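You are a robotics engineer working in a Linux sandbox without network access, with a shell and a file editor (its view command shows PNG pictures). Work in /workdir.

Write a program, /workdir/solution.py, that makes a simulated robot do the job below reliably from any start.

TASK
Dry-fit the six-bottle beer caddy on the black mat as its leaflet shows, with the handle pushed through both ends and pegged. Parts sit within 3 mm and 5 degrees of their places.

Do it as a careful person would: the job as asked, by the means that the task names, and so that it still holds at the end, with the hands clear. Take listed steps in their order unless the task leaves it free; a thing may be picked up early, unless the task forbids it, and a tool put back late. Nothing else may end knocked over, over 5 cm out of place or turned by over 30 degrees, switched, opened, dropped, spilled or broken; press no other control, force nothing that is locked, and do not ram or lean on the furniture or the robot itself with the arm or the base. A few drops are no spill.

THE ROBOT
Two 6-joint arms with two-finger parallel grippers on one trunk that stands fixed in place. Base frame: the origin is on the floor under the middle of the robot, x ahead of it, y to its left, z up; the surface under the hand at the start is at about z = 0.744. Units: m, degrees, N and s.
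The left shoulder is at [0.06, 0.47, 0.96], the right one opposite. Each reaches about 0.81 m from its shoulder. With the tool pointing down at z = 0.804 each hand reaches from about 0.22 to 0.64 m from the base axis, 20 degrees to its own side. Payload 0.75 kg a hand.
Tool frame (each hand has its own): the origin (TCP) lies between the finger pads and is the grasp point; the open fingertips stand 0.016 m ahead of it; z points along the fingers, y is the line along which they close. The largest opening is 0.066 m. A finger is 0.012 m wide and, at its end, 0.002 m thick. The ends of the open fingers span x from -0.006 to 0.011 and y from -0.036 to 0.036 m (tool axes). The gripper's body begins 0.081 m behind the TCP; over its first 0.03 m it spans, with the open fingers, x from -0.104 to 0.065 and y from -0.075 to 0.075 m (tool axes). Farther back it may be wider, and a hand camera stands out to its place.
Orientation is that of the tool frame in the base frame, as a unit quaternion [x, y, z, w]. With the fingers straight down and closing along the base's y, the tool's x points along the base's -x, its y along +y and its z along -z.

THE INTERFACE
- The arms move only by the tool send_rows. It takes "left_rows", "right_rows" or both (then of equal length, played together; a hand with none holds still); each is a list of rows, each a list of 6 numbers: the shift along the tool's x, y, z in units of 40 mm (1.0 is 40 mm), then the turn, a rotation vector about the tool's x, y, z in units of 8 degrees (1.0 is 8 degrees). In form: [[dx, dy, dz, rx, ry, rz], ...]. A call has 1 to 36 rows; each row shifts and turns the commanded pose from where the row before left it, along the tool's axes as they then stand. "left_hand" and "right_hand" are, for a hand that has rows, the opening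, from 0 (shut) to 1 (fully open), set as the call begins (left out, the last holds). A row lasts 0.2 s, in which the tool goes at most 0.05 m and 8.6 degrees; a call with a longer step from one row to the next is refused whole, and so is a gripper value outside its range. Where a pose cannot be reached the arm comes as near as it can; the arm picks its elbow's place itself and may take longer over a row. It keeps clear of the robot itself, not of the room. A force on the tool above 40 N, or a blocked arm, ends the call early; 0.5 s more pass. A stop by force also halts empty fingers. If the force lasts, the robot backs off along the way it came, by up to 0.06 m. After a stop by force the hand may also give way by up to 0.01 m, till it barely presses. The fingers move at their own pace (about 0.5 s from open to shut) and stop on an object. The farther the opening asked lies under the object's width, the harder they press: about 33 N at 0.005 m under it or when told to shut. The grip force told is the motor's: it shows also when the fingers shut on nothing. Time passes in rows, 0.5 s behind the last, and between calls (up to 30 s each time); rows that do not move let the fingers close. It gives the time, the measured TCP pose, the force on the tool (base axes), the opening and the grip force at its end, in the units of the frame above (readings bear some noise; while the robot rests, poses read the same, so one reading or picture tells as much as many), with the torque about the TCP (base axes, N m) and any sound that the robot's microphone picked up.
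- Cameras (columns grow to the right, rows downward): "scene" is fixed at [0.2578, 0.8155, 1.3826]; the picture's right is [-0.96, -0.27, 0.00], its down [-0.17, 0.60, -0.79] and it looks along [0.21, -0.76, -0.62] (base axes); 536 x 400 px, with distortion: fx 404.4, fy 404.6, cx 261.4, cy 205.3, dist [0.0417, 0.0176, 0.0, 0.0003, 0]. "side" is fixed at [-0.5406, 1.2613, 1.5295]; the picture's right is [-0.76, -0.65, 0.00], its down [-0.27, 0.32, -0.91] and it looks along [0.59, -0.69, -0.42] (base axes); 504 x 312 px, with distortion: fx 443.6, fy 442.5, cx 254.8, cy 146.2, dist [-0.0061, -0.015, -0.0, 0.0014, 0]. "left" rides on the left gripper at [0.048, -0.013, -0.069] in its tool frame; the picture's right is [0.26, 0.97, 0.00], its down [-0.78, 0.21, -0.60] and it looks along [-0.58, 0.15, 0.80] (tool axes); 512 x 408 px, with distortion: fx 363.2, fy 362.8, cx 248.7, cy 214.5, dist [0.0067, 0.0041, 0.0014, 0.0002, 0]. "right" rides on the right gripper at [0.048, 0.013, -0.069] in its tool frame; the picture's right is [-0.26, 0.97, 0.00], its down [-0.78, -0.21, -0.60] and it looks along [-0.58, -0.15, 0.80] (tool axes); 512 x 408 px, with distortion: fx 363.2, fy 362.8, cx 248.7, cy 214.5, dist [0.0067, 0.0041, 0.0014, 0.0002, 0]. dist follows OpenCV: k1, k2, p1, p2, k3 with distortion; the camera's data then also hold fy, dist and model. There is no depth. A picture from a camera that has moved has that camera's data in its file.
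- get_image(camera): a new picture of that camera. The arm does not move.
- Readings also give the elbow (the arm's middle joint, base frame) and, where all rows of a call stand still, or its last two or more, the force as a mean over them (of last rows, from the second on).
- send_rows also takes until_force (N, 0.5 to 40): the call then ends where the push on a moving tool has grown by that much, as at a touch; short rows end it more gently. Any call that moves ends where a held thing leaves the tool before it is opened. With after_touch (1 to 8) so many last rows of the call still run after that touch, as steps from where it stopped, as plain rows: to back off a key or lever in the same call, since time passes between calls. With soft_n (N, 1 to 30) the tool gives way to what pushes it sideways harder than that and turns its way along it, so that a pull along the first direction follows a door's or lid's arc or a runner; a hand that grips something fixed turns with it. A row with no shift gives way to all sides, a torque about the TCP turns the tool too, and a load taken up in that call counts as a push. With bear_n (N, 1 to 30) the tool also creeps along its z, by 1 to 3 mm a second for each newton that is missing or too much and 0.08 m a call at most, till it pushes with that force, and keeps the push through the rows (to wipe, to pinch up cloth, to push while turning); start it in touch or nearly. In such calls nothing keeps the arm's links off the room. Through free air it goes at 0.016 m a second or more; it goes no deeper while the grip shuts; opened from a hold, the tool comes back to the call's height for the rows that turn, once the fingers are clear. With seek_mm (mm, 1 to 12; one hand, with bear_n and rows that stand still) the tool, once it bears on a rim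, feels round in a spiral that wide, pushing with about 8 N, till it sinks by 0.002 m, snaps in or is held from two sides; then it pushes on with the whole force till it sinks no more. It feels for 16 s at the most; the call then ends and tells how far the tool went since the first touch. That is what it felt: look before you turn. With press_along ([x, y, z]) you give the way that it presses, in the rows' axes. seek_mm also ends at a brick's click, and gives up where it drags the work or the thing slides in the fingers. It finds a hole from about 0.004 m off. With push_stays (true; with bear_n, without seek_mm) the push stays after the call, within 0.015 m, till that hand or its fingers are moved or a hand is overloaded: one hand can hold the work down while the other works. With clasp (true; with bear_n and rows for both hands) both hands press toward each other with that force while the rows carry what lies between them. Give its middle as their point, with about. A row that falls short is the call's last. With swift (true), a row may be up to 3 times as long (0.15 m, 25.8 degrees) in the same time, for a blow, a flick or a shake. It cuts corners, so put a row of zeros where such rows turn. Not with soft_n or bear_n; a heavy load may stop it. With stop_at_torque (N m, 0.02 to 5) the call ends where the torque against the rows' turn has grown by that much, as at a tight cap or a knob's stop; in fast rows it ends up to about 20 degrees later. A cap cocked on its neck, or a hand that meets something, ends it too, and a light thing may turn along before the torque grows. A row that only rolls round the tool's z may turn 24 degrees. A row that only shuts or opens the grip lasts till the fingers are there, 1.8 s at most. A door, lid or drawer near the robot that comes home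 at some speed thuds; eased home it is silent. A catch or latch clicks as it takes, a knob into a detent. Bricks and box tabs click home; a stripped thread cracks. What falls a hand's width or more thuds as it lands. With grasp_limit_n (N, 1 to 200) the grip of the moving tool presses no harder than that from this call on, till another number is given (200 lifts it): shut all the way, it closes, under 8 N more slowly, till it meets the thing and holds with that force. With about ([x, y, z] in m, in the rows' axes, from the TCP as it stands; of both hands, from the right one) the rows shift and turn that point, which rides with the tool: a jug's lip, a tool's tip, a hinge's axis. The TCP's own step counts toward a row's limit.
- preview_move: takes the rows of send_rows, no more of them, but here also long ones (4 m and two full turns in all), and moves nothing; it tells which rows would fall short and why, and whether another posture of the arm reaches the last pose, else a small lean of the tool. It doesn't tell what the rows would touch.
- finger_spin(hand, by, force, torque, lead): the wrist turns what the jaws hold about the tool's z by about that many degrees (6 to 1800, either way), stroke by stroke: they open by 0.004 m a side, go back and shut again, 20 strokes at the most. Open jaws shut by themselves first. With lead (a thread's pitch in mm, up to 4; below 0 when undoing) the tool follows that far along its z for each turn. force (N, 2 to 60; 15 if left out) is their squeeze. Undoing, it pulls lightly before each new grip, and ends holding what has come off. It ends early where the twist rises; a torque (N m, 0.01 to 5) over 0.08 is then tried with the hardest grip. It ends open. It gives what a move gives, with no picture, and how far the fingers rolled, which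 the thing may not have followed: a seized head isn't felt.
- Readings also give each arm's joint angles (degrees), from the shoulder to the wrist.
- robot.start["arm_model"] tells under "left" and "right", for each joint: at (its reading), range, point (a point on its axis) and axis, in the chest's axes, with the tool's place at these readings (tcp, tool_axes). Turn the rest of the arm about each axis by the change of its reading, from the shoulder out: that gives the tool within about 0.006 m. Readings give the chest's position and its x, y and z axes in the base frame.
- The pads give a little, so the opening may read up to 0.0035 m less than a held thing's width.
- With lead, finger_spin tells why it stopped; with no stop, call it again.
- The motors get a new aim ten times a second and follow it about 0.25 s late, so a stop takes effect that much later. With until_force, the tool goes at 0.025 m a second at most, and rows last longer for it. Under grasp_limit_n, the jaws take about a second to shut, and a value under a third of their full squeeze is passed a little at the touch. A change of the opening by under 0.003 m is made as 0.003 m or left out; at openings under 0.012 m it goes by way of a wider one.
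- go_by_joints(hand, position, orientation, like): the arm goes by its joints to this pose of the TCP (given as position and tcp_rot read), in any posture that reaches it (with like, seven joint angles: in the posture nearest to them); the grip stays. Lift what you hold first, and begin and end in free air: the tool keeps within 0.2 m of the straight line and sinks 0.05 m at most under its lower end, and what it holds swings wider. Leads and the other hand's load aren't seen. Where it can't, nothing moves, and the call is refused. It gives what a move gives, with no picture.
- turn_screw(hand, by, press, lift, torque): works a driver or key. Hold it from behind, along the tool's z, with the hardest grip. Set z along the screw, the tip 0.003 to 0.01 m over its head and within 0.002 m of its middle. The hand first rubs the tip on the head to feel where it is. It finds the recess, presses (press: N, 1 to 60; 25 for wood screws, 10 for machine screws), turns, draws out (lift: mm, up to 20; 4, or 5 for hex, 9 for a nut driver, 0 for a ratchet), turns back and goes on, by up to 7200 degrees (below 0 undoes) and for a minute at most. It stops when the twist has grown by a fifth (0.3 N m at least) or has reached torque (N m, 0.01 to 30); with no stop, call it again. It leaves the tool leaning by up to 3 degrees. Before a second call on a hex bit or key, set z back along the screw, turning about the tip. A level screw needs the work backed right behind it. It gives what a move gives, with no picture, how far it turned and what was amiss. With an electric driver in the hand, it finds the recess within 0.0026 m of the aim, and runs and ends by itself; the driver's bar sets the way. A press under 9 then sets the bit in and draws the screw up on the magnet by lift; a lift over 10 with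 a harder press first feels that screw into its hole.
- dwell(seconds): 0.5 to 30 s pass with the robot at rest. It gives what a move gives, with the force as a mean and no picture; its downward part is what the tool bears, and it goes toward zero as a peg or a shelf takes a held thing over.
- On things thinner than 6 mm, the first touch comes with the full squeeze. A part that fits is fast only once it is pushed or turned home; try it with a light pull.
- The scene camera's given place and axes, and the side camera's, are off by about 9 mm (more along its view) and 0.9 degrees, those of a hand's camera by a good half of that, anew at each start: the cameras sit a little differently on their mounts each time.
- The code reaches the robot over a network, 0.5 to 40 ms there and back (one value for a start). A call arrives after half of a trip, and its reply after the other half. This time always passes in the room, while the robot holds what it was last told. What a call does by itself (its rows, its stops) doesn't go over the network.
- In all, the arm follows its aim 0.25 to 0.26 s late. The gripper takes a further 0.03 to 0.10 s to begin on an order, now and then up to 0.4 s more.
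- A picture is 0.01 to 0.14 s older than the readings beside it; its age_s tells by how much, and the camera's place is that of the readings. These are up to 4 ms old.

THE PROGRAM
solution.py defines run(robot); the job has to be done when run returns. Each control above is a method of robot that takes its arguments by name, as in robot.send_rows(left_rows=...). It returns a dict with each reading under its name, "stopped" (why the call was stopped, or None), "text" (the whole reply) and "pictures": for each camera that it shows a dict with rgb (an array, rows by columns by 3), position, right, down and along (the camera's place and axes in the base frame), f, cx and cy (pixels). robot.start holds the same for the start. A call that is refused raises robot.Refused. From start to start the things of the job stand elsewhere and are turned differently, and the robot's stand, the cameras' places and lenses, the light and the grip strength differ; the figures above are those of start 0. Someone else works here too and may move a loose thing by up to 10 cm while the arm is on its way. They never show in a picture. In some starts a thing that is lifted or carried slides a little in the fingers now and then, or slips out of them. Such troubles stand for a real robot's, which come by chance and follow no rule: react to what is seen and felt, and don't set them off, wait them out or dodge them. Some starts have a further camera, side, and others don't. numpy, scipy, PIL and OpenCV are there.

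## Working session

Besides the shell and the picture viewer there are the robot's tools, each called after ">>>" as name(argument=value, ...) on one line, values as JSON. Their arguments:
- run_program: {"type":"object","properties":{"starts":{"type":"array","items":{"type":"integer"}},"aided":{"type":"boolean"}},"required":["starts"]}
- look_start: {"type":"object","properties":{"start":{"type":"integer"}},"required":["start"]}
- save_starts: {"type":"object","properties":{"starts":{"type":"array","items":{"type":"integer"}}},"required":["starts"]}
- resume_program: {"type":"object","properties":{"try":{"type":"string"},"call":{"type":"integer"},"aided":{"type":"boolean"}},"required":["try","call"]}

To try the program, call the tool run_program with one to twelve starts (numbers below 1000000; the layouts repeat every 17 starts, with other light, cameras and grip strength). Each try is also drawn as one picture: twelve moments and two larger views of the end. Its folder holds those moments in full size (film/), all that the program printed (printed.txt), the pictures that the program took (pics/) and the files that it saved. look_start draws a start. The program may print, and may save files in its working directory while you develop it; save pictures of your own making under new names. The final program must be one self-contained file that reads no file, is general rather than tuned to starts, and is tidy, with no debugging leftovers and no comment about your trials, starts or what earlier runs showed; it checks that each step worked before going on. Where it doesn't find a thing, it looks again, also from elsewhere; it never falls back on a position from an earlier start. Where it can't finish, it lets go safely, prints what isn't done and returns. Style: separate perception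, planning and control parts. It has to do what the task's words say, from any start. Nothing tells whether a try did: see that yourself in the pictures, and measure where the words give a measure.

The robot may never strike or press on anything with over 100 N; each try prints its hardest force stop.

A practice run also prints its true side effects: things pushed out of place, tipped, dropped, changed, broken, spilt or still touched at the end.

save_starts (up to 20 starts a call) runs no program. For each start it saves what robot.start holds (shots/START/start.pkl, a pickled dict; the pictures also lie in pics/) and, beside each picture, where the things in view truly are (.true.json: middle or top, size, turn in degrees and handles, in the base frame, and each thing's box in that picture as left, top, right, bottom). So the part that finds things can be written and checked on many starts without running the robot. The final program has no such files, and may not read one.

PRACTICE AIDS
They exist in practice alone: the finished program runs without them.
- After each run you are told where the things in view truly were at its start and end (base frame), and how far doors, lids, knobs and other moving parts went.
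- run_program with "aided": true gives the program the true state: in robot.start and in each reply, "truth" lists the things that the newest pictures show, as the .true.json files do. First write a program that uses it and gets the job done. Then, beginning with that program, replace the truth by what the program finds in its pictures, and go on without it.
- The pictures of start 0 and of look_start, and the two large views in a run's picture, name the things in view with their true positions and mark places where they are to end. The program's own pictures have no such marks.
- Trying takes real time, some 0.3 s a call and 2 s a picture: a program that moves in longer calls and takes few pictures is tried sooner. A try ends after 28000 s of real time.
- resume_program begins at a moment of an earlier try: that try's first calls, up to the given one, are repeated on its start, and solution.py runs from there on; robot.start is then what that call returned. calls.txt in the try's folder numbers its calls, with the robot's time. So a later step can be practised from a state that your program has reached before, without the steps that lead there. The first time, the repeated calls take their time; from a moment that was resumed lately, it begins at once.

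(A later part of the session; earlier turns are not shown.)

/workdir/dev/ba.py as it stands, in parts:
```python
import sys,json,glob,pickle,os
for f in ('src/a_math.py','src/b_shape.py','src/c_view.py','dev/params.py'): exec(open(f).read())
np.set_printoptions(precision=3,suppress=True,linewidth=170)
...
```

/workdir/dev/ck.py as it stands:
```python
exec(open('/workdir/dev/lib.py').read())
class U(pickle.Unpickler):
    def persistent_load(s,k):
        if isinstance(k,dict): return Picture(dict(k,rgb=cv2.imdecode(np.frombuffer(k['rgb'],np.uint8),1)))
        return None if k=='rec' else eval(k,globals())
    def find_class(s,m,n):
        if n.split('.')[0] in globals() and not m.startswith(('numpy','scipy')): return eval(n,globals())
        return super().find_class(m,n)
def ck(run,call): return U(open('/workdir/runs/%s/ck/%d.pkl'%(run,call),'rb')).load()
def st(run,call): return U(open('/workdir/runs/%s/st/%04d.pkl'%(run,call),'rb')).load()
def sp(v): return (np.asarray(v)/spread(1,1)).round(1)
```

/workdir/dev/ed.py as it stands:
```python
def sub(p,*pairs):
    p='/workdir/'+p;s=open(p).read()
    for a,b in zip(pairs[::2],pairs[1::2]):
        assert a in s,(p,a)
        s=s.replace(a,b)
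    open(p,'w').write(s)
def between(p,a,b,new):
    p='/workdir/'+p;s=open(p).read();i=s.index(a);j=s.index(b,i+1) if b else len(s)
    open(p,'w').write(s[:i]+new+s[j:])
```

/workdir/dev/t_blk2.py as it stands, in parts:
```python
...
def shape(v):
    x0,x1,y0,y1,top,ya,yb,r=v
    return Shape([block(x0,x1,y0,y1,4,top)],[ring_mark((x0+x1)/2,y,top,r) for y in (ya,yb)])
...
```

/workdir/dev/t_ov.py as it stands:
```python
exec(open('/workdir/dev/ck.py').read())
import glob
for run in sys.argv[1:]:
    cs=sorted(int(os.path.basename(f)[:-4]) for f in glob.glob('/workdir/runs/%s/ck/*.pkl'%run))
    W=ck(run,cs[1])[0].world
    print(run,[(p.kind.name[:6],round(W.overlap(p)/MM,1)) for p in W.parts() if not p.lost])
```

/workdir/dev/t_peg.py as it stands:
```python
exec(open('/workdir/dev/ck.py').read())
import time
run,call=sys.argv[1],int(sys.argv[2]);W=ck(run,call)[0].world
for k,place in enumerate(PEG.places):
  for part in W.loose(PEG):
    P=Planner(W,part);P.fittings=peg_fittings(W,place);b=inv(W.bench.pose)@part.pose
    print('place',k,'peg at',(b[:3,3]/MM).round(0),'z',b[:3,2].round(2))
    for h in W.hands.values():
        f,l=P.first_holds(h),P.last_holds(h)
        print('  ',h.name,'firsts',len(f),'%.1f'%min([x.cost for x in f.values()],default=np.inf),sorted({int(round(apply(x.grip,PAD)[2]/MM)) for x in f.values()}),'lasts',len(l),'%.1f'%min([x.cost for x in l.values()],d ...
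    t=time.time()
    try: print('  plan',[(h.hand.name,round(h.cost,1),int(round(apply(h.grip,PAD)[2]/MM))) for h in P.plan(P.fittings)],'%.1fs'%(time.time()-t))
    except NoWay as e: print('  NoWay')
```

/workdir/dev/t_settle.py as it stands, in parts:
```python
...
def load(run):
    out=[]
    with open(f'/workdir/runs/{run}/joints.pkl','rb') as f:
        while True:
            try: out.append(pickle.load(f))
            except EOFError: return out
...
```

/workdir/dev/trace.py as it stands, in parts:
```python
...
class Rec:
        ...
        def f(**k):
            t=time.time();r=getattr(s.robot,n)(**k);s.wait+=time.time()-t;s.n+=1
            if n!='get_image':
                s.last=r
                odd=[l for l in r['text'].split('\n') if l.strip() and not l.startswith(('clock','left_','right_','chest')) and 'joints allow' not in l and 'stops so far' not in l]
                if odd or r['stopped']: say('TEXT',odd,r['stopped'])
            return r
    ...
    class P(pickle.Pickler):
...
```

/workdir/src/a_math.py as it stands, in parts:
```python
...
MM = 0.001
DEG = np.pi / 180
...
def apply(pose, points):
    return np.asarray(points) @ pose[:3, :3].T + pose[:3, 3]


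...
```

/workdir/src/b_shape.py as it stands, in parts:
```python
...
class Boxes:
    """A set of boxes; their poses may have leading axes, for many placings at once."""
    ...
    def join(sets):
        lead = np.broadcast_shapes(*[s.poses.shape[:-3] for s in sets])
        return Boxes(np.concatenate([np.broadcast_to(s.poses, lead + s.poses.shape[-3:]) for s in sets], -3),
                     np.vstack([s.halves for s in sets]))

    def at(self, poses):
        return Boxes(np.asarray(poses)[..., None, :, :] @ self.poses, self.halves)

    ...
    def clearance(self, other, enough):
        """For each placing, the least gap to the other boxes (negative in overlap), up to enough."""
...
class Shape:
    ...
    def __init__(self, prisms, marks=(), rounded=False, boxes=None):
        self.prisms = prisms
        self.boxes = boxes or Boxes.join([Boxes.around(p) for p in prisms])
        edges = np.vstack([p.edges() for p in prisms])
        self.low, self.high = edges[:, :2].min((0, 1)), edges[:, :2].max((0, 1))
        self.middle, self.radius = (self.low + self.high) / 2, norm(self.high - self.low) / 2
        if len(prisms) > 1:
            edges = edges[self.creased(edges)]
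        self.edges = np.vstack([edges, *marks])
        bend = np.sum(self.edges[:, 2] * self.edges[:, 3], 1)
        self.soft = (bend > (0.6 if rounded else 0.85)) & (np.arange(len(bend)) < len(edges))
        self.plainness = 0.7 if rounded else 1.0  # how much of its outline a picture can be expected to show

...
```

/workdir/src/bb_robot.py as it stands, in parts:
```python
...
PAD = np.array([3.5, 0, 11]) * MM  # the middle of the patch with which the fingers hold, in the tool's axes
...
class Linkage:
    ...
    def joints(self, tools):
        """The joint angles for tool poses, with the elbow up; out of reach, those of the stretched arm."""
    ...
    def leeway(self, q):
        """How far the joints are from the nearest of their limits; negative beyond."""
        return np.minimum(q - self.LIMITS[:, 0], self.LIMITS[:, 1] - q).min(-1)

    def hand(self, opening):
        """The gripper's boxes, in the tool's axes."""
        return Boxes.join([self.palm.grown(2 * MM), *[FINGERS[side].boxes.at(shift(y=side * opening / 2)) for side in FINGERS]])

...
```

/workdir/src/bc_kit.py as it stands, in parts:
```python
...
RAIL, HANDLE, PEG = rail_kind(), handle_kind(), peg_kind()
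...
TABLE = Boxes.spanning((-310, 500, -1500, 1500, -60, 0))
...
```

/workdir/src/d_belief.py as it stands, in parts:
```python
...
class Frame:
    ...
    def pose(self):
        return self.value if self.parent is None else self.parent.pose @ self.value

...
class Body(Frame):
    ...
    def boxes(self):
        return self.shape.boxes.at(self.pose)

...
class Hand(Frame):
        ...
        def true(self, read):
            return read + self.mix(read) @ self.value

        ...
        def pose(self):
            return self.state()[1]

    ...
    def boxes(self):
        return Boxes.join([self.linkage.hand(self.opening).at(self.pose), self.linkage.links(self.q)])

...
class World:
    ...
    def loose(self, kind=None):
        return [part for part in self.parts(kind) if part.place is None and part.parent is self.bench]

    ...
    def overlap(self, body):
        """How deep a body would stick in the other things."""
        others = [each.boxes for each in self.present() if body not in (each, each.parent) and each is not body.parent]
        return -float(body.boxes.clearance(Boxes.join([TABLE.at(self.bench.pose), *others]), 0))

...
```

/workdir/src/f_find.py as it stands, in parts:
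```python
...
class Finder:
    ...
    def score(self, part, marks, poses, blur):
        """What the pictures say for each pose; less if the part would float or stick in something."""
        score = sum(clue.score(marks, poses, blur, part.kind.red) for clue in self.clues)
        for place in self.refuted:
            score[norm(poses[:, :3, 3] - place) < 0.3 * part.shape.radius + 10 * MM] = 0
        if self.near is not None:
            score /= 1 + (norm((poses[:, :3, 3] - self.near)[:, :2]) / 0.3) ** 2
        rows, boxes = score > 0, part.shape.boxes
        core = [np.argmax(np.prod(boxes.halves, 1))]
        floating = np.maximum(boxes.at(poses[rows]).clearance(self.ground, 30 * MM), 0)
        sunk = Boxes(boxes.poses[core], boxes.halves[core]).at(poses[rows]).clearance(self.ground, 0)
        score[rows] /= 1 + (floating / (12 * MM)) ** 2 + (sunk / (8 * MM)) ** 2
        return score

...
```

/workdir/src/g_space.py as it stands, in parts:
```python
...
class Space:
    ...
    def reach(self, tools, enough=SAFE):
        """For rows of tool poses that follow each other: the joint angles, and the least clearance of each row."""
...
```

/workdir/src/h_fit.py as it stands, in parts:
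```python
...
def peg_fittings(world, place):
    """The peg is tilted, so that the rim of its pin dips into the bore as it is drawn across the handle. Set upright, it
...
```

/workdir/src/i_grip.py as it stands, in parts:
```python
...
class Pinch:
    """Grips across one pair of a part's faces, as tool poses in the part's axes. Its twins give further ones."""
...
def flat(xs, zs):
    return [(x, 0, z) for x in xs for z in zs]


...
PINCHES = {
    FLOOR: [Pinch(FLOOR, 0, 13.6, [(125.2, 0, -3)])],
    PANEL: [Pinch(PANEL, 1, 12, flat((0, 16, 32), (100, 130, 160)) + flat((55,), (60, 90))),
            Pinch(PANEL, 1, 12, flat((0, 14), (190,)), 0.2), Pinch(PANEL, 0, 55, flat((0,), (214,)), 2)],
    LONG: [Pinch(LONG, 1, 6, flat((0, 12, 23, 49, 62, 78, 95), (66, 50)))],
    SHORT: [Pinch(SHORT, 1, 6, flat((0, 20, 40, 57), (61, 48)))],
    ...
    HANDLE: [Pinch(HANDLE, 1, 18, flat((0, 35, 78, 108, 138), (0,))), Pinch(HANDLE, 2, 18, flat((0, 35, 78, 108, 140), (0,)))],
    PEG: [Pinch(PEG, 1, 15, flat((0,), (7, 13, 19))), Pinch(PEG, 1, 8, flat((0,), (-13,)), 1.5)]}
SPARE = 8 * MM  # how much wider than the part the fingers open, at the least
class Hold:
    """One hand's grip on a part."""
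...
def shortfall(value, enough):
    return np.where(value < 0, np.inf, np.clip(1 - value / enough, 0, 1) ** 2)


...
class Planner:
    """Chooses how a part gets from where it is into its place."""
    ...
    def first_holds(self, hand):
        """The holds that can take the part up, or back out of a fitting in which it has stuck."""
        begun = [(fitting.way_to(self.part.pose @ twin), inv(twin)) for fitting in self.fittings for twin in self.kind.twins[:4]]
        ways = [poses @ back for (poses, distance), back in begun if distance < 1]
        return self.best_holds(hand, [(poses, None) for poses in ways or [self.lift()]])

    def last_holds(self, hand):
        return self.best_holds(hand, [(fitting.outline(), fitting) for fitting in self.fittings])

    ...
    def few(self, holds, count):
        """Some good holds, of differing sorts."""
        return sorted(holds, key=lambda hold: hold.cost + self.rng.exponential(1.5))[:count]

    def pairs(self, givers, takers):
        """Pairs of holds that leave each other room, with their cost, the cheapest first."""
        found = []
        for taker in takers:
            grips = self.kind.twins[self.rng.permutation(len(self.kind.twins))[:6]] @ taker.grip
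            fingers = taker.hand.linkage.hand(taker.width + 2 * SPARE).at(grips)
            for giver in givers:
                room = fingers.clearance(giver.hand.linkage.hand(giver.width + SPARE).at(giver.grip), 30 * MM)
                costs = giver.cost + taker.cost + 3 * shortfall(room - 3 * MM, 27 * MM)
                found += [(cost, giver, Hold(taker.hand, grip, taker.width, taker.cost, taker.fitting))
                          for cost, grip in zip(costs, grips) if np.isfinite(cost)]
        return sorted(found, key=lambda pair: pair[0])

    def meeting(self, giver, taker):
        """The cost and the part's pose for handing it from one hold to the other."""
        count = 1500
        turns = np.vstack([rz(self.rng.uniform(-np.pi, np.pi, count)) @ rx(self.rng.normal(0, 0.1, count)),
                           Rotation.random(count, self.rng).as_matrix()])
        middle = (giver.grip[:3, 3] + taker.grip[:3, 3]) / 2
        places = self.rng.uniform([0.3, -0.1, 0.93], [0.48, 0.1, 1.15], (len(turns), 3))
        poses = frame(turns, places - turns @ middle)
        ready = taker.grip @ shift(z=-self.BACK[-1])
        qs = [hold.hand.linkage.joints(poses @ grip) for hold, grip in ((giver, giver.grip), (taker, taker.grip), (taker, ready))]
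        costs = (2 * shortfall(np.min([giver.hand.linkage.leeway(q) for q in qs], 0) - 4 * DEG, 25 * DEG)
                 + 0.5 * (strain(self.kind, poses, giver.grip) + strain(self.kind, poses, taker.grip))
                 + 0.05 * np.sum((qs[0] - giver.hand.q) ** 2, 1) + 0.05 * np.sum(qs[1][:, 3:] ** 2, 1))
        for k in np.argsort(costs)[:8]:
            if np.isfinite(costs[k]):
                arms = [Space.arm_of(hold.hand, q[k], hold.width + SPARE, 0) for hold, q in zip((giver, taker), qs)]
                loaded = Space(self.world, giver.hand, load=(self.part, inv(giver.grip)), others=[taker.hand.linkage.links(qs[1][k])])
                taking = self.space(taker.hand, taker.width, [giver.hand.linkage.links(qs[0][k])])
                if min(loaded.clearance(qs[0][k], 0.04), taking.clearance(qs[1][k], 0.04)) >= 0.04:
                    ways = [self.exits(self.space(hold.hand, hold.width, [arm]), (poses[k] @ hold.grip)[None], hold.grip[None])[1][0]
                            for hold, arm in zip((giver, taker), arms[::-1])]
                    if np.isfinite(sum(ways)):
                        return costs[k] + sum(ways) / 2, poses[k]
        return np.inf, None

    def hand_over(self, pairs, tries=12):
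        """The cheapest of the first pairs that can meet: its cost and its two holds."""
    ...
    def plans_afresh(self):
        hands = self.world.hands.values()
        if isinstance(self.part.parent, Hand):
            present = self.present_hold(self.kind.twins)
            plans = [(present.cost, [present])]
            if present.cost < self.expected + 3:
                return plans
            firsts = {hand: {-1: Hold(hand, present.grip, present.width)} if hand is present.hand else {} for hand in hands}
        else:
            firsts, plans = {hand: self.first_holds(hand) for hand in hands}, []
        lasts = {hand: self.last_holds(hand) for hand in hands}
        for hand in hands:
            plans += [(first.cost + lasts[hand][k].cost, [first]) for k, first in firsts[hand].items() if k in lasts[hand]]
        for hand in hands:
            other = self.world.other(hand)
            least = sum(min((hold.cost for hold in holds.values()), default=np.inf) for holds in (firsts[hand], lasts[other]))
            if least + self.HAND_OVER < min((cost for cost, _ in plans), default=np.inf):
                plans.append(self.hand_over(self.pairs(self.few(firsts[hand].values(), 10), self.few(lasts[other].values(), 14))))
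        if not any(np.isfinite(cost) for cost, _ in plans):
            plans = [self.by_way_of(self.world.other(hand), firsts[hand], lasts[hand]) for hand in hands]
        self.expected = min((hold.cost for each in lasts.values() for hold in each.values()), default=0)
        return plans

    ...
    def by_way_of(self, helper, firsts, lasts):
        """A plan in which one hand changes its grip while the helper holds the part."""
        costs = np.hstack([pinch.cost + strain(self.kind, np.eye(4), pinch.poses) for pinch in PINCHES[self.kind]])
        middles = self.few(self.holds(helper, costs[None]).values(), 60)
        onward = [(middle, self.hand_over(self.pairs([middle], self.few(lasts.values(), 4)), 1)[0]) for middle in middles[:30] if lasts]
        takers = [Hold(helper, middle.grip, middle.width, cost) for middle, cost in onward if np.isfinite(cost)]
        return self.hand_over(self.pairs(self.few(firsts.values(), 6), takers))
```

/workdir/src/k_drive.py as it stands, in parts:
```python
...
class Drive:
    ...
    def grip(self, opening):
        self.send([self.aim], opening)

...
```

View /workdir/v/a.jpg

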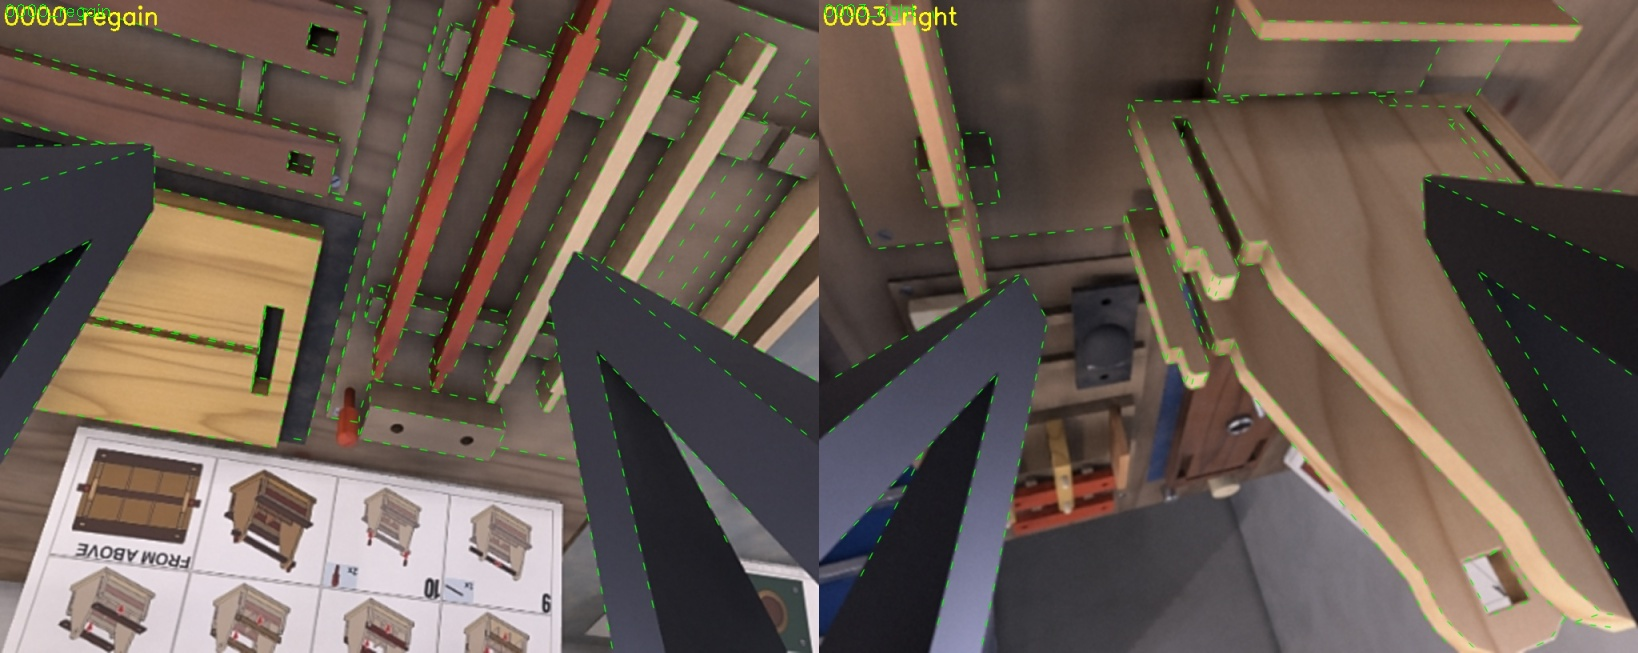

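```bash
cd /workdir && cat > /tmp/e2.py <<'EOF'
exec(open('/workdir/dev/ed.py').read())
sub('src/b_shape.py','''        edges = np.vstack([p.edges() for p in prisms])
        self.low''','''        largest = [np.argmax(np.prod(self.boxes.halves, 1))]
        self.core = Boxes(self.boxes.poses[largest], self.boxes.halves[largest])
        edges = np.vstack([p.edges() for p in prisms])
        self.low''')
sub('src/f_find.py','''        rows, boxes = score > 0, part.shape.boxes
        core = [np.argmax(np.prod(boxes.halves, 1))]
        floating = np.maximum(boxes.at(poses[rows]).clearance(self.ground, 30 * MM), 0)
        sunk = Boxes(boxes.poses[core], boxes.halves[core]).at(poses[rows]).clearance(self.ground, 0)
''','''        rows = score > 0
        floating = np.maximum(part.shape.boxes.at(poses[rows]).clearance(self.ground, 30 * MM), 0)
        sunk = part.shape.core.at(poses[rows]).clearance(self.ground, 0)
''')
sub('src/d_belief.py','return -float(body.boxes.clearance(Boxes.join([TABLE','return -float(body.shape.core.at(body.pose).clearance(Boxes.join([TABLE')
sub('src/i_grip.py','''    PEG: [Pinch(PEG, 1, 15, flat((0,), (7, 13, 19))), Pinch(PEG, 1, 8, flat((0,), (-13,)), 1.5)]}''',
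'''    PEG: [Pinch(PEG, 1, 15, flat((0,), (7, 13, 19))), Pinch(PEG, 1, 15, flat((0,), (3, 22)), 0.5),
          Pinch(PEG, 1, 8, flat((0,), (-13, -20)), 1.5), Pinch(PEG, 2, 51, flat((0,), (-0.5,)), 3)]}''')
EOF
python3 /tmp/e2.py && python3 dev/t_ov.py 029_start102 029_start115 && W=220 dev/lg.sh 029_start113 823 900 | grep -v "look\|glide" | head -50; time python3 dev/t_peg.py 029_start113 823
```

```text
029_start102 [('floor', 0.2), ('end pa', 1.0), ('end pa', 0.2), ('long d', -0.0), ('short ', -0.0), ('short ', -0.0), ('red sl', -0.0), ('red sl', -0.0), ('pale s', -0.0), ('pale s', -0.0), ('pale s', 1.9), ('pale s', -0.0), ('top ra', 0.2), ('top ra', 0.2), ('handle', 0.4), ('peg', -0.0), ('peg', -0.0)]
029_start115 [('floor', -0.0), ('end pa', -0.0), ('end pa', -0.0), ('long d', -0.0), ('short ', -0.0), ('short ', -0.0), ('red sl', -0.0), ('red sl', 0.4), ('pale s', -0.0), ('pale s', 0.1), ('pale s', 0.2), ('pale s', -0.0), ('top ra', -0.0), ('top ra', 0.2), ('handle', 0.2), ('peg', -0.0), ('peg', -0.0)]
 823 1041 fit -> (([0.8, 0.3, 0.4, 1.2, 0.7, 0.2]), 'floor', ([ 0.8, -0.7, 0.8, 0.4, 0.1, -4.1]))
 823 1041 adopt -> ('handle0', T, ([0.8, 0.3, 0.4, 1.2, 0.7, 0.2]))
 823 1041 CHECKPOINT 16 peg 823
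 823 1041 adopt -> ('handle0', T, ([0.8, 0.3, 0.4, 1.2, 0.7, 0.2]))
 823 1043 plan TROUBLE no way was found to bring the peg into its place
 823 1043 adopt -> ('handle0', T, ([0.8, 0.3, 0.4, 1.2, 0.7, 0.2]))
 823 1046 plan TROUBLE no way was found to bring the peg into its place
 823 1046 adopt -> ('handle0', T, ([0.8, 0.3, 0.4, 1.2, 0.7, 0.2]))
 823 1048 plan TROUBLE no way was found to bring the peg into its place
 823 1048 adopt -> ('handle0', T, ([0.8, 0.3, 0.4, 1.2, 0.7, 0.2]))
 823 1051 plan TROUBLE no way was found to bring the peg into its place
 823 1051 adopt -> ('handle0', T, ([0.8, 0.3, 0.4, 1.2, 0.7, 0.2]))
 823 1053 plan TROUBLE no way was found to bring the peg into its place
 823 1053 adopt -> ('handle0', T, ([0.8, 0.3, 0.4, 1.2, 0.7, 0.2]))
 823 1055 plan TROUBLE no way was found to bring the peg into its place
 823 1055 adopt -> ('handle0', T, ([0.8, 0.3, 0.4, 1.2, 0.7, 0.2]))
 823 1058 plan TROUBLE no way was found to bring the peg into its place
 823 1058 adopt -> ('handle0', T, ([0.8, 0.3, 0.4, 1.2, 0.7, 0.2]))
 823 1060 plan TROUBLE no way was found to bring the peg into its place
 823 1060 adopt -> ('handle0', T, ([0.8, 0.3, 0.4, 1.2, 0.7, 0.2]))
 823 1062 plan TROUBLE no way was found to bring the peg into its place
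 823 1062 adopt -> ('handle0', T, ([0.8, 0.3, 0.4, 1.2, 0.7, 0.2]))
 823 1064 plan TROUBLE no way was found to bring the peg into its place
 824 1070 travel -> 2 corners q[ 20. -22. 108. 0. 80. 20.] left err [ 1.2 1.9 -0.8] 0.8 F [ 9. -4. 5.] w 65.9
 826 1072 travel -> 3 corners q[ 20. -22. 108. 0. 80. 20.] right err [-1.4 -0.2 3.4] 0.6 F [7. 3. 4.] w 45.9
 826 1072 END floor0 [ 0.8 -0.7 0.8 0.4 0.1 -4.1] trust [3. 3.]
 826 1072 END end_panel0 [-0.1 0.7 0.1 -0.1 0.1 0.2] trust [3. 3.]
 826 1072 END end_panel1 [ 0.2 -0.2 2.1 -0.3 -0.2 -0.1] trust [3. 3.]
 826 1072 END long_divider0 [-1.5 0.1 -0.4 -0.4 -0. -0.1] trust [3. 3.]
 826 1072 END short_divider0 [ 0.3 0.5 -0.2 -0.7 0.4 -0.2] trust [3. 3.]
 826 1072 END short_divider1 [ 0.6 1.2 -0.3 -0.2 0.2 0. ] trust [3. 1.56]
 826 1072 END red_slat0 [-0.5 0.7 0.5 2. -0.1 -0.1] trust [3. 3.]
 826 1072 END red_slat1 [-0.7 0. -0.1 1.3 0.2 0.1] trust [3. 3.]
 826 1072 END pale_slat0 [ 0.3 -0.3 0.3 -1.5 0.1 -0. ] trust [3. 3.]
 826 1072 END pale_slat1 [ 0.1 0.9 0.5 -1.5 -0.1 -0.3] trust [3. 3.]
 826 1072 END pale_slat2 [-0.7 -0.2 -0.1 -0.6 0.2 -0. ] trust [3. 3.]
 826 1072 END pale_slat3 [-0.4 0.4 0.2 -1.3 -0. -0.1] trust [2.79 3. ]
 826 1072 END top_rail0 [-0.4 -0.3 -0.5 0.6 0.1 -0. ] trust [3. 3.]
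 826 1072 END top_rail1 [-0.9 -0.1 0.3 -1.2 0.2 -0.2] trust [3. 3.]
 826 1072 END handle0 [0.8 0.3 0.4 1.2 0.7 0.2] trust [3. 3.]
place 0 peg at [ 47. 303.  31.] z [ 0.03 -0.    1.  ]
   left firsts 150 0.0 [3, 7, 13, 19, 22] lasts 0 inf []
   right firsts 0 inf [] lasts 356 3.5 [3, 7, 13, 19, 22]
  NoWay
place 0 peg at [-74. 185.  11.] z [-0.02  1.    0.02]
   left firsts 0 inf [] lasts 0 inf []
   right firsts 0 inf [] lasts 356 3.5 [3, 7, 13, 19, 22]
  NoWay
place 1 peg at [ 47. 303.  31.] z [ 0.03 -0.    1.  ]
   left firsts 150 0.0 [3, 7, 13, 19, 22] lasts 214 4.3 [3, 7, 13, 19, 22]
   right firsts 0 inf [] lasts 70 4.8 [13, 19, 22]
  plan [('left', np.float64(0.5), 22)] 2.1s
place 1 peg at [-74. 185.  11.] z [-0.02  1.    0.02]
   left firsts 0 inf [] lasts 214 4.3 [3, 7, 13, 19, 22]
   right firsts 0 inf [] lasts 70 4.8 [13, 19, 22]
  NoWay
real	0m23.991s
user	0m23.656s
sys	0m0.516s
```

```bash
cd /workdir && grep -h "take peg\|fit peg" runs/02[4-9]*/log.txt | cut -c1-170; cat > /tmp/t.py <<'EOF'
exec(open('/workdir/dev/ck.py').read())
W=ck('029_start113',823)[0].world;part=W.loose(PEG)[0];P=Planner(W,part);P.fittings=peg_fittings(W,PEG.places[0])
L,R=W.hands['left'],W.hands['right'];f,l=P.first_holds(L),P.last_holds(R)
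def d(h): return '%d/%.0f'%(round(apply(h.grip,PAD)[2]/MM),np.arccos(-h.grip[2,2])/DEG)
print('firsts',sorted({d(h) for h in f.values()}))
print('lasts',sorted({d(h) for h in l.values()}))
t=time.time();pr=P.pairs(P.few(f.values(),60),P.few(l.values(),60));print(len(pr),time.time()-t)
for c,g,k in pr[:12]:
    t=time.time();m=P.meeting(g,k);print('%.1f'%c,d(g),d(k),m[0],'%.2f'%(time.time()-t))
EOF
python3 /tmp/t.py; sed -n '/^PAD/,/^class Linkage/p' src/bb_robot.py | head -50; sed -n '/def hand(/,/^$/p' src/bb_robot.py
```

```text
 901  1326 take peg0 left c[ 0.  0. 19.] tilt 74 head 40 q[  29.   45.  113. -104.   67.  158.] cost 5.3
 908  1332 fit peg0 fitting 1.0 left c[ 0. -0. 18.] tilt 75 head -64 q[ 47.  53.  39.  54.  21. -57.] cost 3.0
 957  1390 take peg1 left c[ 0.  0. 19.] tilt 61 head -4 q[  33.   50.   85. -116.   28.  134.] cost 0.2
 965  1396 fit peg1 fitting 0.1 left c[-0. -0. 19.] tilt 60 head -94 q[ 18.  41.  54.  60.  76. -88.] cost 0.1
1021  1465 fit peg1 fitting 0.1 left c[ 2.  0. 19.] tilt 61 head -94 q[ 17.  42.  54.  62.  76. -89.] cost 0.1
1080  1529 fit peg1 fitting 0.1 left c[ 2.  0. 19.] tilt 61 head -79 q[ 19.  31.  72.  64.  57. -88.] cost 0.1
1144  1593 fit peg1 fitting 0.1 left c[ 1.  0. 19.] tilt 63 head -60 q[ 23.  22.  89.  73.  34. -90.] cost 0.1
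 764   951 take peg0 left c[ 0. -0. 19.] tilt 75 head 25 q[  42.   50.   99. -102.   65.  149.] cost 3.1
 773   959 fit peg0 fitting 1.0 left c[-0.  1. 19.] tilt 75 head -63 q[ 47.  55.  37.  51.  21. -53.] cost 3.3
 795   990 take peg1 left c[-0.  0. 19.] tilt 52 head -52 q[  -3.   39.  103.   89.   40. -129.] cost 0.0
 803   996 fit peg1 fitting 0.6 left c[ 0. -0. 19.] tilt 52 head -93 q[ 20.  42.  48.  51.  77. -80.] cost 0.9
 712   137 take peg0 left c[-0.  0. 19.] tilt 51 head 42 q[ 24.  35. 111. -82.  46. 135.] cost 0.0
 721   149 take peg0 right c[0. 0. 7.] tilt 109 head 111 q[ 48.  39.  74. 119.  74.  88.] cost 17.3
 732   162 take peg0 left c[ 0.  0. 19.] tilt 87 head -8 q[  71.   40.   92. -107.   68.  -94.] cost 9.7
 742   173 fit peg0 fitting 1.0 left c[-0.  1. 18.] tilt 91 head -34 q[  57.   55.   46. -116.   26.  117.] cost 8.3
 765   206 take peg1 left c[ 0.  0. 19.] tilt 61 head -4 q[  32.   50.   85. -117.   28.  134.] cost 0.3
 773   214 fit peg1 fitting 1.0 left c[ 0.  1. 19.] tilt 60 head -64 q[ 24.  24.  82.  62.  39. -79.] cost 4.5
 718   868 take peg0 left c[ 0.  0. 13.] tilt 67 head -84 q[  -6.   58.   74.   73.   75. -127.] cost 0.3
 725   876 fit peg0 fitting 1.0 left c[-0. -0. 12.] tilt 68 head -64 q[ 47.  59.  25.  31.  33. -33.] cost 17.6
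 758   918 take peg1 left c[ 0.  0. 19.] tilt 67 head -68 q[  10.   51.   87.   98.   52. -136.] cost 0.0
 768   925 fit peg1 fitting 1.0 left c[-1.  0. 19.] tilt 68 head -64 q[ 23.  24.  88.  82.  38. -98.] cost 4.0
firsts ['13/15', '13/22', '13/23', '13/30', '13/38', '13/45', '13/52', '13/60', '13/68', '13/7', '13/8', '19/15', '19/22', '19/23', '19/30', '19/38', '19/45', '19/52', '19/60', '19/68', '19/7', '19/75', '19/8', '22/15', '22/22', '22/23', '22/30', '22/38', '22/45', '22/52', '22/60', '22/68', '22/7', '22/75', '22/8', '3/38', '3/45', '3/52', '3/60', '7/15', '7/22', '7/23', '7/30', '7/38', '7/45', '7/52', '7/60', '7/68', '7/7', '7/8']
lasts ['13/0', '13/105', '13/112', '13/113', '13/120', '13/128', '13/135', '13/15', '13/22', '13/23', '13/30', '13/38', '13/45', '13/52', '13/60', '13/68', '13/7', '13/75', '13/8', '13/82', '13/90', '13/97', '13/98', '19/0', '19/105', '19/112', '19/113', '19/120', '19/128', '19/135', '19/15', '19/22', '19/23', '19/30', '19/38', '19/45', '19/52', '19/60', '19/68', '19/7', '19/75', '19/8', '19/82', '19/90', '19/97', '19/98', '22/0', '22/105', '22/112', '22/113', '22/120', '22/128', '22/135', '22/15', '22/22', '22/23', '22/30', '22/38', '22/45', '22/52', '22/60', '22/68', '22/7', '22/75', '22/8', '22/82', '22/90', '22/97', '22/98', '3/0', '3/105', '3/112', '3/113', '3/120', '3/128', '3/15', '3/22', '3/23', '3/30', '3/38', '3/45', '3/52', '3/60', '3/68', '3/7', '3/75', '3/8', '3/82', '3/90', '3/97', '3/98', '7/0', '7/105', '7/112', '7/113', '7/120', '7/128', '7/135', '7/15', '7/22', '7/23', '7/30', '7/38', '7/45', '7/52', '7/60', '7/68', '7/7', '7/75', '7/8', '7/82', '7/90', '7/97', '7/98']
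17 2.508909225463867
7.0 19/23 19/105 inf 0.04
7.0 19/23 19/105 inf 0.05
7.4 19/23 13/82 2.2871109816561814 0.01
7.4 19/23 13/82 2.3115897481872176 0.01
7.7 22/15 22/112 inf 0.05
7.7 22/15 22/112 inf 0.04
7.8 22/15 19/90 2.2143445315314576 0.01
7.8 22/15 19/90 2.2301032249076784 0.01
8.0 22/15 19/97 1.5931221145937027 0.02
8.0 22/15 19/97 1.5706977020267618 0.01
8.3 22/15 19/97 2.0593683843011865 0.01
8.8 19/8 13/82 1.8725611728390046 0.01
PAD = np.array([3.5, 0, 11]) * MM  # the middle of the patch with which the fingers hold, in the tool's axes
FINGER_ROOTS = {side: Boxes.spanning((-30, 28, *sorted([side * 4, side * 27]), -72, -36)) for side in (1, -1)}


def finger_shape(side):
    """One finger, with the inner edge of its tip at y = 0."""
    def flanks(z):
        return -1.3 - 0.38 * (16 - z), 8.55 + 0.185 * (16 - z)

    def faces(x, z):
        return side * 0.1085 * (16 - z), side * (1.15 + 0.438 * (16 - z) + 0.18 * (x - 3.2))

    def section(x0, x1, z):
        return [(x, faces(x, z)[k], z) for x, k in ((x0, 0), (x1, 0), (x1, 1), (x0, 1))]

    apex, root = -1.6, -36
    (a0, b0), (a1, b1), (a2, b2) = flanks(16), flanks(apex), flanks(root)
    levels = [16, 11, 5, -3, -17, root]
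    slices = [(*flanks(z0), *sorted([faces(0, z1)[0], faces(flanks(z0)[1], z0)[1]]), z0, z1)
              for z1, z0 in zip(levels, levels[1:])]
    shape = Shape([Taper(section(a0, b0, 16), section(a1, b1, apex)),
                   Taper(section(a1, 2, apex), section(a2, a2 + 2 - a1, root)),
                   Taper(section(2, b1, apex), section(b2 + 2 - b1, b2, root))],
                  boxes=Boxes.join([Boxes.spanning(*slices), FINGER_ROOTS[side]]))
    z = shape.edges[:, :2, 2]
    outer = (np.ptp(z, axis=1) > MM) | (z[:, 0] > 0.01)
    shape.edges, shape.soft = shape.edges[outer], shape.soft[outer]
    return shape


FINGERS = {side: finger_shape(side) for side in (1, -1)}


class Linkage:
    def hand(self, opening):
        """The gripper's boxes, in the tool's axes."""
        return Boxes.join([self.palm.grown(2 * MM), *[FINGERS[side].boxes.at(shift(y=side * opening / 2)) for side in FINGERS]])
```

```bash
cd /workdir && cat src/g_space.py | sed -n '1,85p'; cat > /tmp/t.py <<'EOF'
exec(open('/workdir/dev/ck.py').read())
W=ck('029_start113',823)[0].world;part=W.loose(PEG)[1];P=Planner(W,part);P.fittings=peg_fittings(W,PEG.places[1])
L,R=W.hands['left'],W.hands['right']
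print(part.value.round(3))
for pinch in PINCHES[PEG]:
    space=P.space(L,pinch.width);grips=(PEG.twins[:,None]@pinch.poses).reshape(-1,4,4);T=part.pose@grips
    ok=space.linkage.leeway(space.linkage.joints(T))>0
    c=space.reach(T[ok][:,None],10*MM)[1];k=np.argsort(-c)[:3]
    print(len(pinch.poses),ok.sum(),c[k]/MM,[(T[ok][i][:3,2].round(2),(apply(grips[ok][i],PAD)/MM).round()) for i in k])
EOF
python3 /tmp/t.py; for s in 8 11; do python3 - <<EOF
import json,glob
for f in glob.glob('/workdir/shots/$s/pics/*left.true.json')+glob.glob('/workdir/shots/$s/pics/*scene.true.json'):
    d=json.load(open(f))
    for t in d if isinstance(d,list) else d['things']:
        if 'peg' in t['name']: print($s,t)
EOF
done
```

```text
# ---------------------------------------------------------------- planning: free space and ways through it

class Trouble(Exception):
    """A step did not work out."""


class NoWay(Trouble):
    """No plan was found, and nothing has moved."""


class Space:
    """What one arm, with what it carries, has to keep clear of."""

    SWEEP = np.array([0.65, 0.65, 0.5, 0.22, 0.3, 0.16])  # about how far each joint moves the hand, m per radian
    SAFE = 25 * MM

    def __init__(self, world, hand, opening=None, load=None, ignored=(), others=None):
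        """load: (part, its pose in the tool's axes); others: boxes in the place of the other arm."""
        self.linkage = hand.linkage
        self.gripper = hand.linkage.hand(hand.opening if opening is None else opening)
        self.load = load and load[0].shape.boxes.at(load[1])
        self.sweep = self.SWEEP + (norm(self.load.poses[:, :3, 3]) + norm(self.load.halves)).max() * 0.6 if load else self.SWEEP
        ignored = [*ignored, load and load[0]]
        things = [body.boxes.grown(world.slack(body)) for body in world.present() if body not in ignored]
        bench = Boxes.join([TABLE, SURROUNDINGS.grown(5 * MM), *[STRAYS] * world.searching]).at(world.bench.pose)
        self.obstacles = Boxes.join([TRUNK, bench, *things, *([self.arm_of(world.other(hand))] if others is None else others)])

    @staticmethod
    def arm_of(hand, q=None, opening=None, margin=8 * MM):
        q = hand.q if q is None else q
        gripper = hand.linkage.hand(hand.opening if opening is None else opening)
        return Boxes.join([hand.linkage.links(q).grown(margin), gripper.at(hand.linkage.tool(q)).grown(margin)])

    def clearance(self, q, enough=SAFE):
        """The least gap that the arm and its load keep; -1 beyond the joints' limits."""
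        upper, fore, wrist, tool = self.linkage.frames(q)
        upper, fore, wrist = (boxes.at(pose) for boxes, pose in zip(Linkage.LINKS, (upper, fore, wrist)))
        carried = Boxes.join([self.gripper, self.load] if self.load else [self.gripper]).at(tool)
        out = np.minimum(Boxes.join([fore, wrist, carried]).clearance(self.obstacles, enough), carried.clearance(upper, enough))
        if self.load:
            out = np.minimum(out, self.load.at(tool).clearance(fore, enough))
        return np.where(self.linkage.leeway(q) < 0, -1, out)

    def reach(self, tools, enough=SAFE):
        """For rows of tool poses that follow each other: the joint angles, and the least clearance of each row."""
        q = self.linkage.joints(tools)
        good = np.all(self.linkage.leeway(q) > 0, -1) & np.all(np.abs(np.diff(q, axis=-2)) < 40 * DEG, (-1, -2))
        clear = np.full(good.shape, -1.0)
        if good.any():
            clear[good] = self.clearance(q[good], enough).min(-1)
        return q, clear

    def length(self, a, b):
        return norm((b - a) * self.sweep)

    def route(self, start, goal, patience=1500):
        """Corners of a free way in joint space. Near its ends the way may be as narrow as they are."""
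        ends = np.array([start, goal])
        floors = np.minimum(self.clearance(ends), self.SAFE)
        if floors[1] < 0:
            raise NoWay("the goal is not free")
        floors = floors - 0.3 * np.abs(floors) - 0.2 * MM
        rng = np.random.default_rng(0)

        def free_part(a, b):
            """The last free point on the line from a to b."""
            line = np.linspace(a, b, int(self.length(a, b) / 0.012) + 2)[1:]
            needed = np.minimum((floors + 0.12 * self.length(line[:, None], ends)).min(1), self.SAFE)
            for first in range(0, len(line), 24):
                blocked = np.flatnonzero(self.clearance(line[first:first + 24]) < needed[first:first + 24])
                if len(blocked):
                    return line[first + blocked[0] - 3] if first + blocked[0] >= 3 else a
            return b

        def joined(a, b):
            return np.array_equal(free_part(a, b), b)

        def escape(end):
            """A point up from an end, or back along its fingers."""
            tool = self.linkage.tool(end)
            away = unit(rng.uniform(0, 1) * EZ - rng.uniform(0, 1) * tool[:3, 2] + rng.normal(0, 0.25, 3))
            return self.linkage.joints(moved(tool, away * rng.uniform(0.03, 0.2)))

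[[ 0.935  0.354 -0.016 -0.074]
 [ 0.01   0.02   1.     0.185]
 [ 0.354 -0.935  0.016  0.011]
 [ 0.     0.     0.     1.   ]]
288 1286 [-4.456 -4.456 -5.027] [(array([ 0.34, -0.11, -0.93]), array([-0.,  0.,  7.])), (array([ 0.34, -0.11, -0.93]), array([-0.,  0.,  7.])), (array([ 0.57,  0.02, -0.82]), array([0., 0., 7.]))]
192 860 [-3.409 -3.409 -3.522] [(array([ 0.34, -0.11, -0.93]), array([-0.,  0.,  3.])), (array([ 0.34, -0.11, -0.93]), array([-0.,  0.,  3.])), (array([ 0.09, -0.11, -0.99]), array([ 0., -0.,  3.]))]
120 238 [-3.572 -3.572 -3.858] [(array([ 0.32, -0.36, -0.87]), array([  0.,   0., -20.])), (array([ 0.32, -0.36, -0.87]), array([  0.,   0., -20.])), (array([ 0.3 , -0.48, -0.82]), array([  0.,   0., -20.]))]
96 600 [-0.94 -0.94 -0.94] [(array([ 0.57,  0.02, -0.82]), array([ 0.,  0., -0.])), (array([ 0.57,  0.02, -0.82]), array([ 0.,  0., -0.])), (array([ 0.57,  0.02, -0.82]), array([ 0.,  0., -0.]))]
8 {'name': 'handle peg', 'centre': [0.465, 0.165, 0.765], 'size': [0.015, 0.015, 0.052], 'yaw': -91.0, 'tilt': 28, 'foot_top_z': [0.738, 0.791], 'box': [228, 101, 275, 148]}
8 {'name': 'handle peg', 'centre': [0.594, 0.372, 0.77], 'size': [0.015, 0.015, 0.052], 'yaw': 114.0, 'tilt': 0, 'foot_top_z': [0.744, 0.796]}
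8 {'name': 'handle peg', 'centre': [0.465, 0.165, 0.765], 'size': [0.015, 0.015, 0.052], 'yaw': -91.0, 'tilt': 28, 'foot_top_z': [0.738, 0.791], 'box': [242, 245, 252, 253]}
8 {'name': 'handle peg', 'centre': [0.594, 0.372, 0.77], 'size': [0.015, 0.015, 0.052], 'yaw': 114.0, 'tilt': 0, 'foot_top_z': [0.744, 0.796], 'box': [226, 350, 235, 367]}
11 {'name': 'handle peg', 'centre': [0.6, 0.2, 0.77], 'size': [0.015, 0.015, 0.052], 'yaw': -99.0, 'tilt': 0, 'foot_top_z': [0.744, 0.796], 'box': [330, 273, 347, 304]}
11 {'name': 'handle peg', 'centre': [0.477, 0.065, 0.765], 'size': [0.015, 0.015, 0.052], 'yaw': -130.0, 'tilt': 28, 'foot_top_z': [0.737, 0.793], 'box': [238, 162, 270, 196]}
11 {'name': 'handle peg', 'centre': [0.6, 0.2, 0.77], 'size': [0.015, 0.015, 0.052], 'yaw': -99.0, 'tilt': 0, 'foot_top_z': [0.744, 0.796], 'box': [197, 323, 206, 337]}
11 {'name': 'handle peg', 'centre': [0.477, 0.065, 0.765], 'size': [0.015, 0.015, 0.052], 'yaw': -130.0, 'tilt': 28, 'foot_top_z': [0.737, 0.793], 'box': [227, 255, 234, 262]}
```

```bash
cd /workdir && cat > /tmp/e3.py <<'EOF'
exec(open('/workdir/dev/ed.py').read())
sub('src/i_grip.py','Pinch(PEG, 2, 51, flat((0,), (-0.5,)), 3)','Pinch(PEG, 2, 51, flat((0, 2.5), (-0.5,)), 3)',
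'''                plans.append(self.hand_over(self.pairs(self.few(firsts[hand].values(), 10), self.few(lasts[other].values(), 14))))
''','''                plans.append(self.hand_over(self.pairs(firsts[hand].values(), lasts[other].values(), (10, 50, 150))))
''')
between('src/i_grip.py','    def pairs(self, givers, takers):','    def meeting(','''    def pairs(self, givers, takers, counts):
        """Pairs of holds that leave each other room, with their cost, the cheapest first. counts: how many to try, if need be."""
        found = []
        for count in counts:
            some = self.few(givers, count)
            if len(found) >= 30 or not some:
                break
            held = Boxes.stack([giver.hand.linkage.hand(giver.width + SPARE).at(giver.grip) for giver in some])
            for taker in self.few(takers, count + 4):
                grips = self.kind.twins[self.rng.permutation(len(self.kind.twins))[:6]] @ taker.grip
                for grip in grips:
                    room = held.clearance(taker.hand.linkage.hand(taker.width + 2 * SPARE).at(grip), 30 * MM)
                    costs = taker.cost + 3 * shortfall(room - 3 * MM, 27 * MM)
                    found += [(giver.cost + cost, giver, Hold(taker.hand, grip, taker.width, taker.cost, taker.fitting))
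                              for cost, giver in zip(costs, some) if np.isfinite(cost)]
        return sorted(found, key=lambda pair: pair[0])

''')
sub('src/i_grip.py','self.pairs([middle], self.few(lasts.values(), 4)), 1)','self.pairs([middle], lasts.values(), (1,)), 1)',
'self.pairs(self.few(firsts.values(), 6), takers))','self.pairs(firsts.values(), takers, (30, 100)))')
EOF
python3 /tmp/e3.py; sed -n '/^class Boxes/,/^class Prism/p' src/b_shape.py
```

```text
class Boxes:
    """A set of boxes; their poses may have leading axes, for many placings at once."""

    def __init__(self, poses, halves):
        self.poses, self.halves = poses, halves

    @staticmethod
    def spanning(*bounds):
        """Upright boxes, each from its bounds (x0, x1, y0, y1, z0, z1) in mm."""
        bounds = np.array(bounds, float).reshape(-1, 3, 2) * MM
        return Boxes(np.array([shift(*middle) for middle in bounds.mean(2)]), np.ptp(bounds, axis=2) / 2)

    @staticmethod
    def around(prism):
        corners = prism.edges()[:, :2] / MM
        return Boxes.spanning(np.c_[corners.min((0, 1)), corners.max((0, 1))].ravel())

    @staticmethod
    def join(sets):
        lead = np.broadcast_shapes(*[s.poses.shape[:-3] for s in sets])
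        return Boxes(np.concatenate([np.broadcast_to(s.poses, lead + s.poses.shape[-3:]) for s in sets], -3),
                     np.vstack([s.halves for s in sets]))

    def at(self, poses):
        return Boxes(np.asarray(poses)[..., None, :, :] @ self.poses, self.halves)

    def grown(self, margin):
        return Boxes(self.poses, self.halves + margin)

    def bounds(self, margin=0.0):
        extent = np.einsum("...ij,...j->...i", np.abs(self.poses[..., :3, :3]), self.halves) + margin
        return self.poses[..., :3, 3] - extent, self.poses[..., :3, 3] + extent

    def clearance(self, other, enough):
        """For each placing, the least gap to the other boxes (negative in overlap), up to enough."""
        lead = np.broadcast_shapes(self.poses.shape[:-3], other.poses.shape[:-3])
        a, b = (np.broadcast_to(s.poses, lead + s.poses.shape[-3:]).reshape(-1, *s.poses.shape[-3:])
                for s in (self, other))
        a0, a1, b0, b1 = (np.broadcast_to(side, lead + side.shape[-2:]).reshape(-1, *side.shape[-2:])
                          for side in (*self.bounds(enough), *other.bounds()))
        out = np.full(len(a), float(enough))
        for first in range(0, len(a), 400):
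            rows = slice(first, first + 400)
            n, j = np.nonzero(np.all((a0[rows].min(1)[:, None] < b1[rows]) & (a1[rows].max(1)[:, None] > b0[rows]), 2))
            n += first
            pair, i = np.nonzero(np.all((a0[n] < b1[n, j][:, None]) & (a1[n] > b0[n, j][:, None]), 2))
            n, j = n[pair], j[pair]
            np.minimum.at(out, n, self.separation(a[n, i], self.halves[i], b[n, j], other.halves[j], enough))
        return out.reshape(lead)

    @staticmethod
    def separation(a, half_a, b, half_b, enough):
        """The widest gap along the fifteen axes that can part two boxes."""
        turn = a[:, :3, :3].transpose(0, 2, 1) @ b[:, :3, :3]
        step = np.einsum("nji,nj->ni", a[:, :3, :3], b[:, :3, 3] - a[:, :3, 3])
        size = np.abs(turn)
        out = np.maximum((np.abs(step) - half_a - np.einsum("nij,nj->ni", size, half_b)).max(1, initial=-1),
                         (np.abs(np.einsum("ni,nij->nj", step, turn)) - half_b
                          - np.einsum("ni,nij->nj", half_a, size)).max(1, initial=-1))
        near = out < enough
        turn, step, size, half_a, half_b = (v[near] for v in (turn, step, size, half_a, half_b))
        i, j = [1, 2, 0], [2, 0, 1]
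        apart = (np.abs(step[:, j, None] * turn[:, i] - step[:, i, None] * turn[:, j])
                 - half_a[:, i, None] * size[:, j] - half_a[:, j, None] * size[:, i]
                 - half_b[:, None, i] * size[:, :, j] - half_b[:, None, j] * size[:, :, i])
        length = np.sqrt(np.maximum(1 - turn ** 2, 1e-9))
        out[near] = np.maximum(out[near], np.where(length > 0.05, apart / length, -1).max((1, 2), initial=-1))
        return out

    def entry(self, eye, points):
        """How far (0 to 1) each ray from the eye to a point gets before it enters a box; inf if never."""
        turns = self.poses[:, :3, :3]
        start = np.einsum("kji,kj->ki", turns, eye - self.poses[:, :3, 3])[:, None]
        ray = (points - eye) @ turns
        ray = np.where(np.abs(ray) < 1e-12, 1e-12, ray)
        t0, t1 = (-self.halves[:, None] - start) / ray, (self.halves[:, None] - start) / ray
        enters = np.minimum(t0, t1).max(2)
        return np.where((enters > 0) & (enters < np.minimum(np.maximum(t0, t1).min(2), 1)), enters, np.inf).min(0)


class Shape:
    """A solid made of prisms, with the edges that a camera may see of it."""

    def __init__(self, prisms, marks=(), rounded=False, boxes=None):
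        self.prisms = prisms
        self.boxes = boxes or Boxes.join([Boxes.around(p) for p in prisms])
        largest = [np.argmax(np.prod(self.boxes.halves, 1))]
        self.core = Boxes(self.boxes.poses[largest], self.boxes.halves[largest])
        edges = np.vstack([p.edges() for p in prisms])
        self.low, self.high = edges[:, :2].min((0, 1)), edges[:, :2].max((0, 1))
        self.middle, self.radius = (self.low + self.high) / 2, norm(self.high - self.low) / 2
        if len(prisms) > 1:
            edges = edges[self.creased(edges)]
        self.edges = np.vstack([edges, *marks])
        bend = np.sum(self.edges[:, 2] * self.edges[:, 3], 1)
        self.soft = (bend > (0.6 if rounded else 0.85)) & (np.arange(len(bend)) < len(edges))
        self.plainness = 0.7 if rounded else 1.0  # how much of its outline a picture can be expected to show

    def creased(self, edges):
        """Tells true edges from the seams between prisms."""
        across = np.cross(unit(edges[:, 1] - edges[:, 0]), edges[:, 2])
        angle = (np.arange(72) + 0.5)[:, None, None] * 5 * DEG
        ring = edges[:, :2].mean(1) + 2e-5 * (np.cos(angle) * edges[:, 2] + np.sin(angle) * across)
        filled = np.sum(self.distance(ring.reshape(-1, 3)).reshape(72, -1) < 0, 0)
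        return (filled != 36) & (filled != 72)

    def distance(self, points):
        return np.min([p.distance(points) for p in self.prisms], 0)

    def entry(self, eye, points):
        ray = points - eye
        ray = np.where(np.abs(ray) < 1e-12, 1e-12, ray)
        t0, t1 = (self.low - eye) / ray, (self.high - eye) / ray
        near = np.maximum(np.minimum(t0, t1).max(1), 0) <= np.minimum(np.maximum(t0, t1).min(1), 1)
        out = np.full(len(points), np.inf)
        if near.any():
            out[near] = np.min([p.entry(eye, points[near]) for p in self.prisms], 0)
        return out


def mirrored(half):
    """An outline from its right half."""
    return [*half, *[(-u, v) for u, v in half[::-1] if u != 0]]


def oblong(u0, u1, v0, v1):
    return [(u0, v0), (u1, v0), (u1, v1), (u0, v1)]


def block(x0, x1, y0, y1, z0, z1):
    return Prism("xyz", oblong(x0, x1, y0, y1), z0, z1)


def circle(u, v, radius, corners=16):
    angle = np.arange(corners) * 2 * np.pi / corners
    return np.c_[u + radius * np.cos(angle), v + radius * np.sin(angle)]


def ring_mark(x, y, z, radius):
    """The rim of a bore in a level face, as edges."""
    rim = np.c_[circle(x, y, radius / 0.985, 12), np.full(12, z)] * MM
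    up = np.tile(EZ * np.sign(z), (12, 1))
    return np.stack([rim, np.roll(rim, -1, 0), up, up], 1)
```

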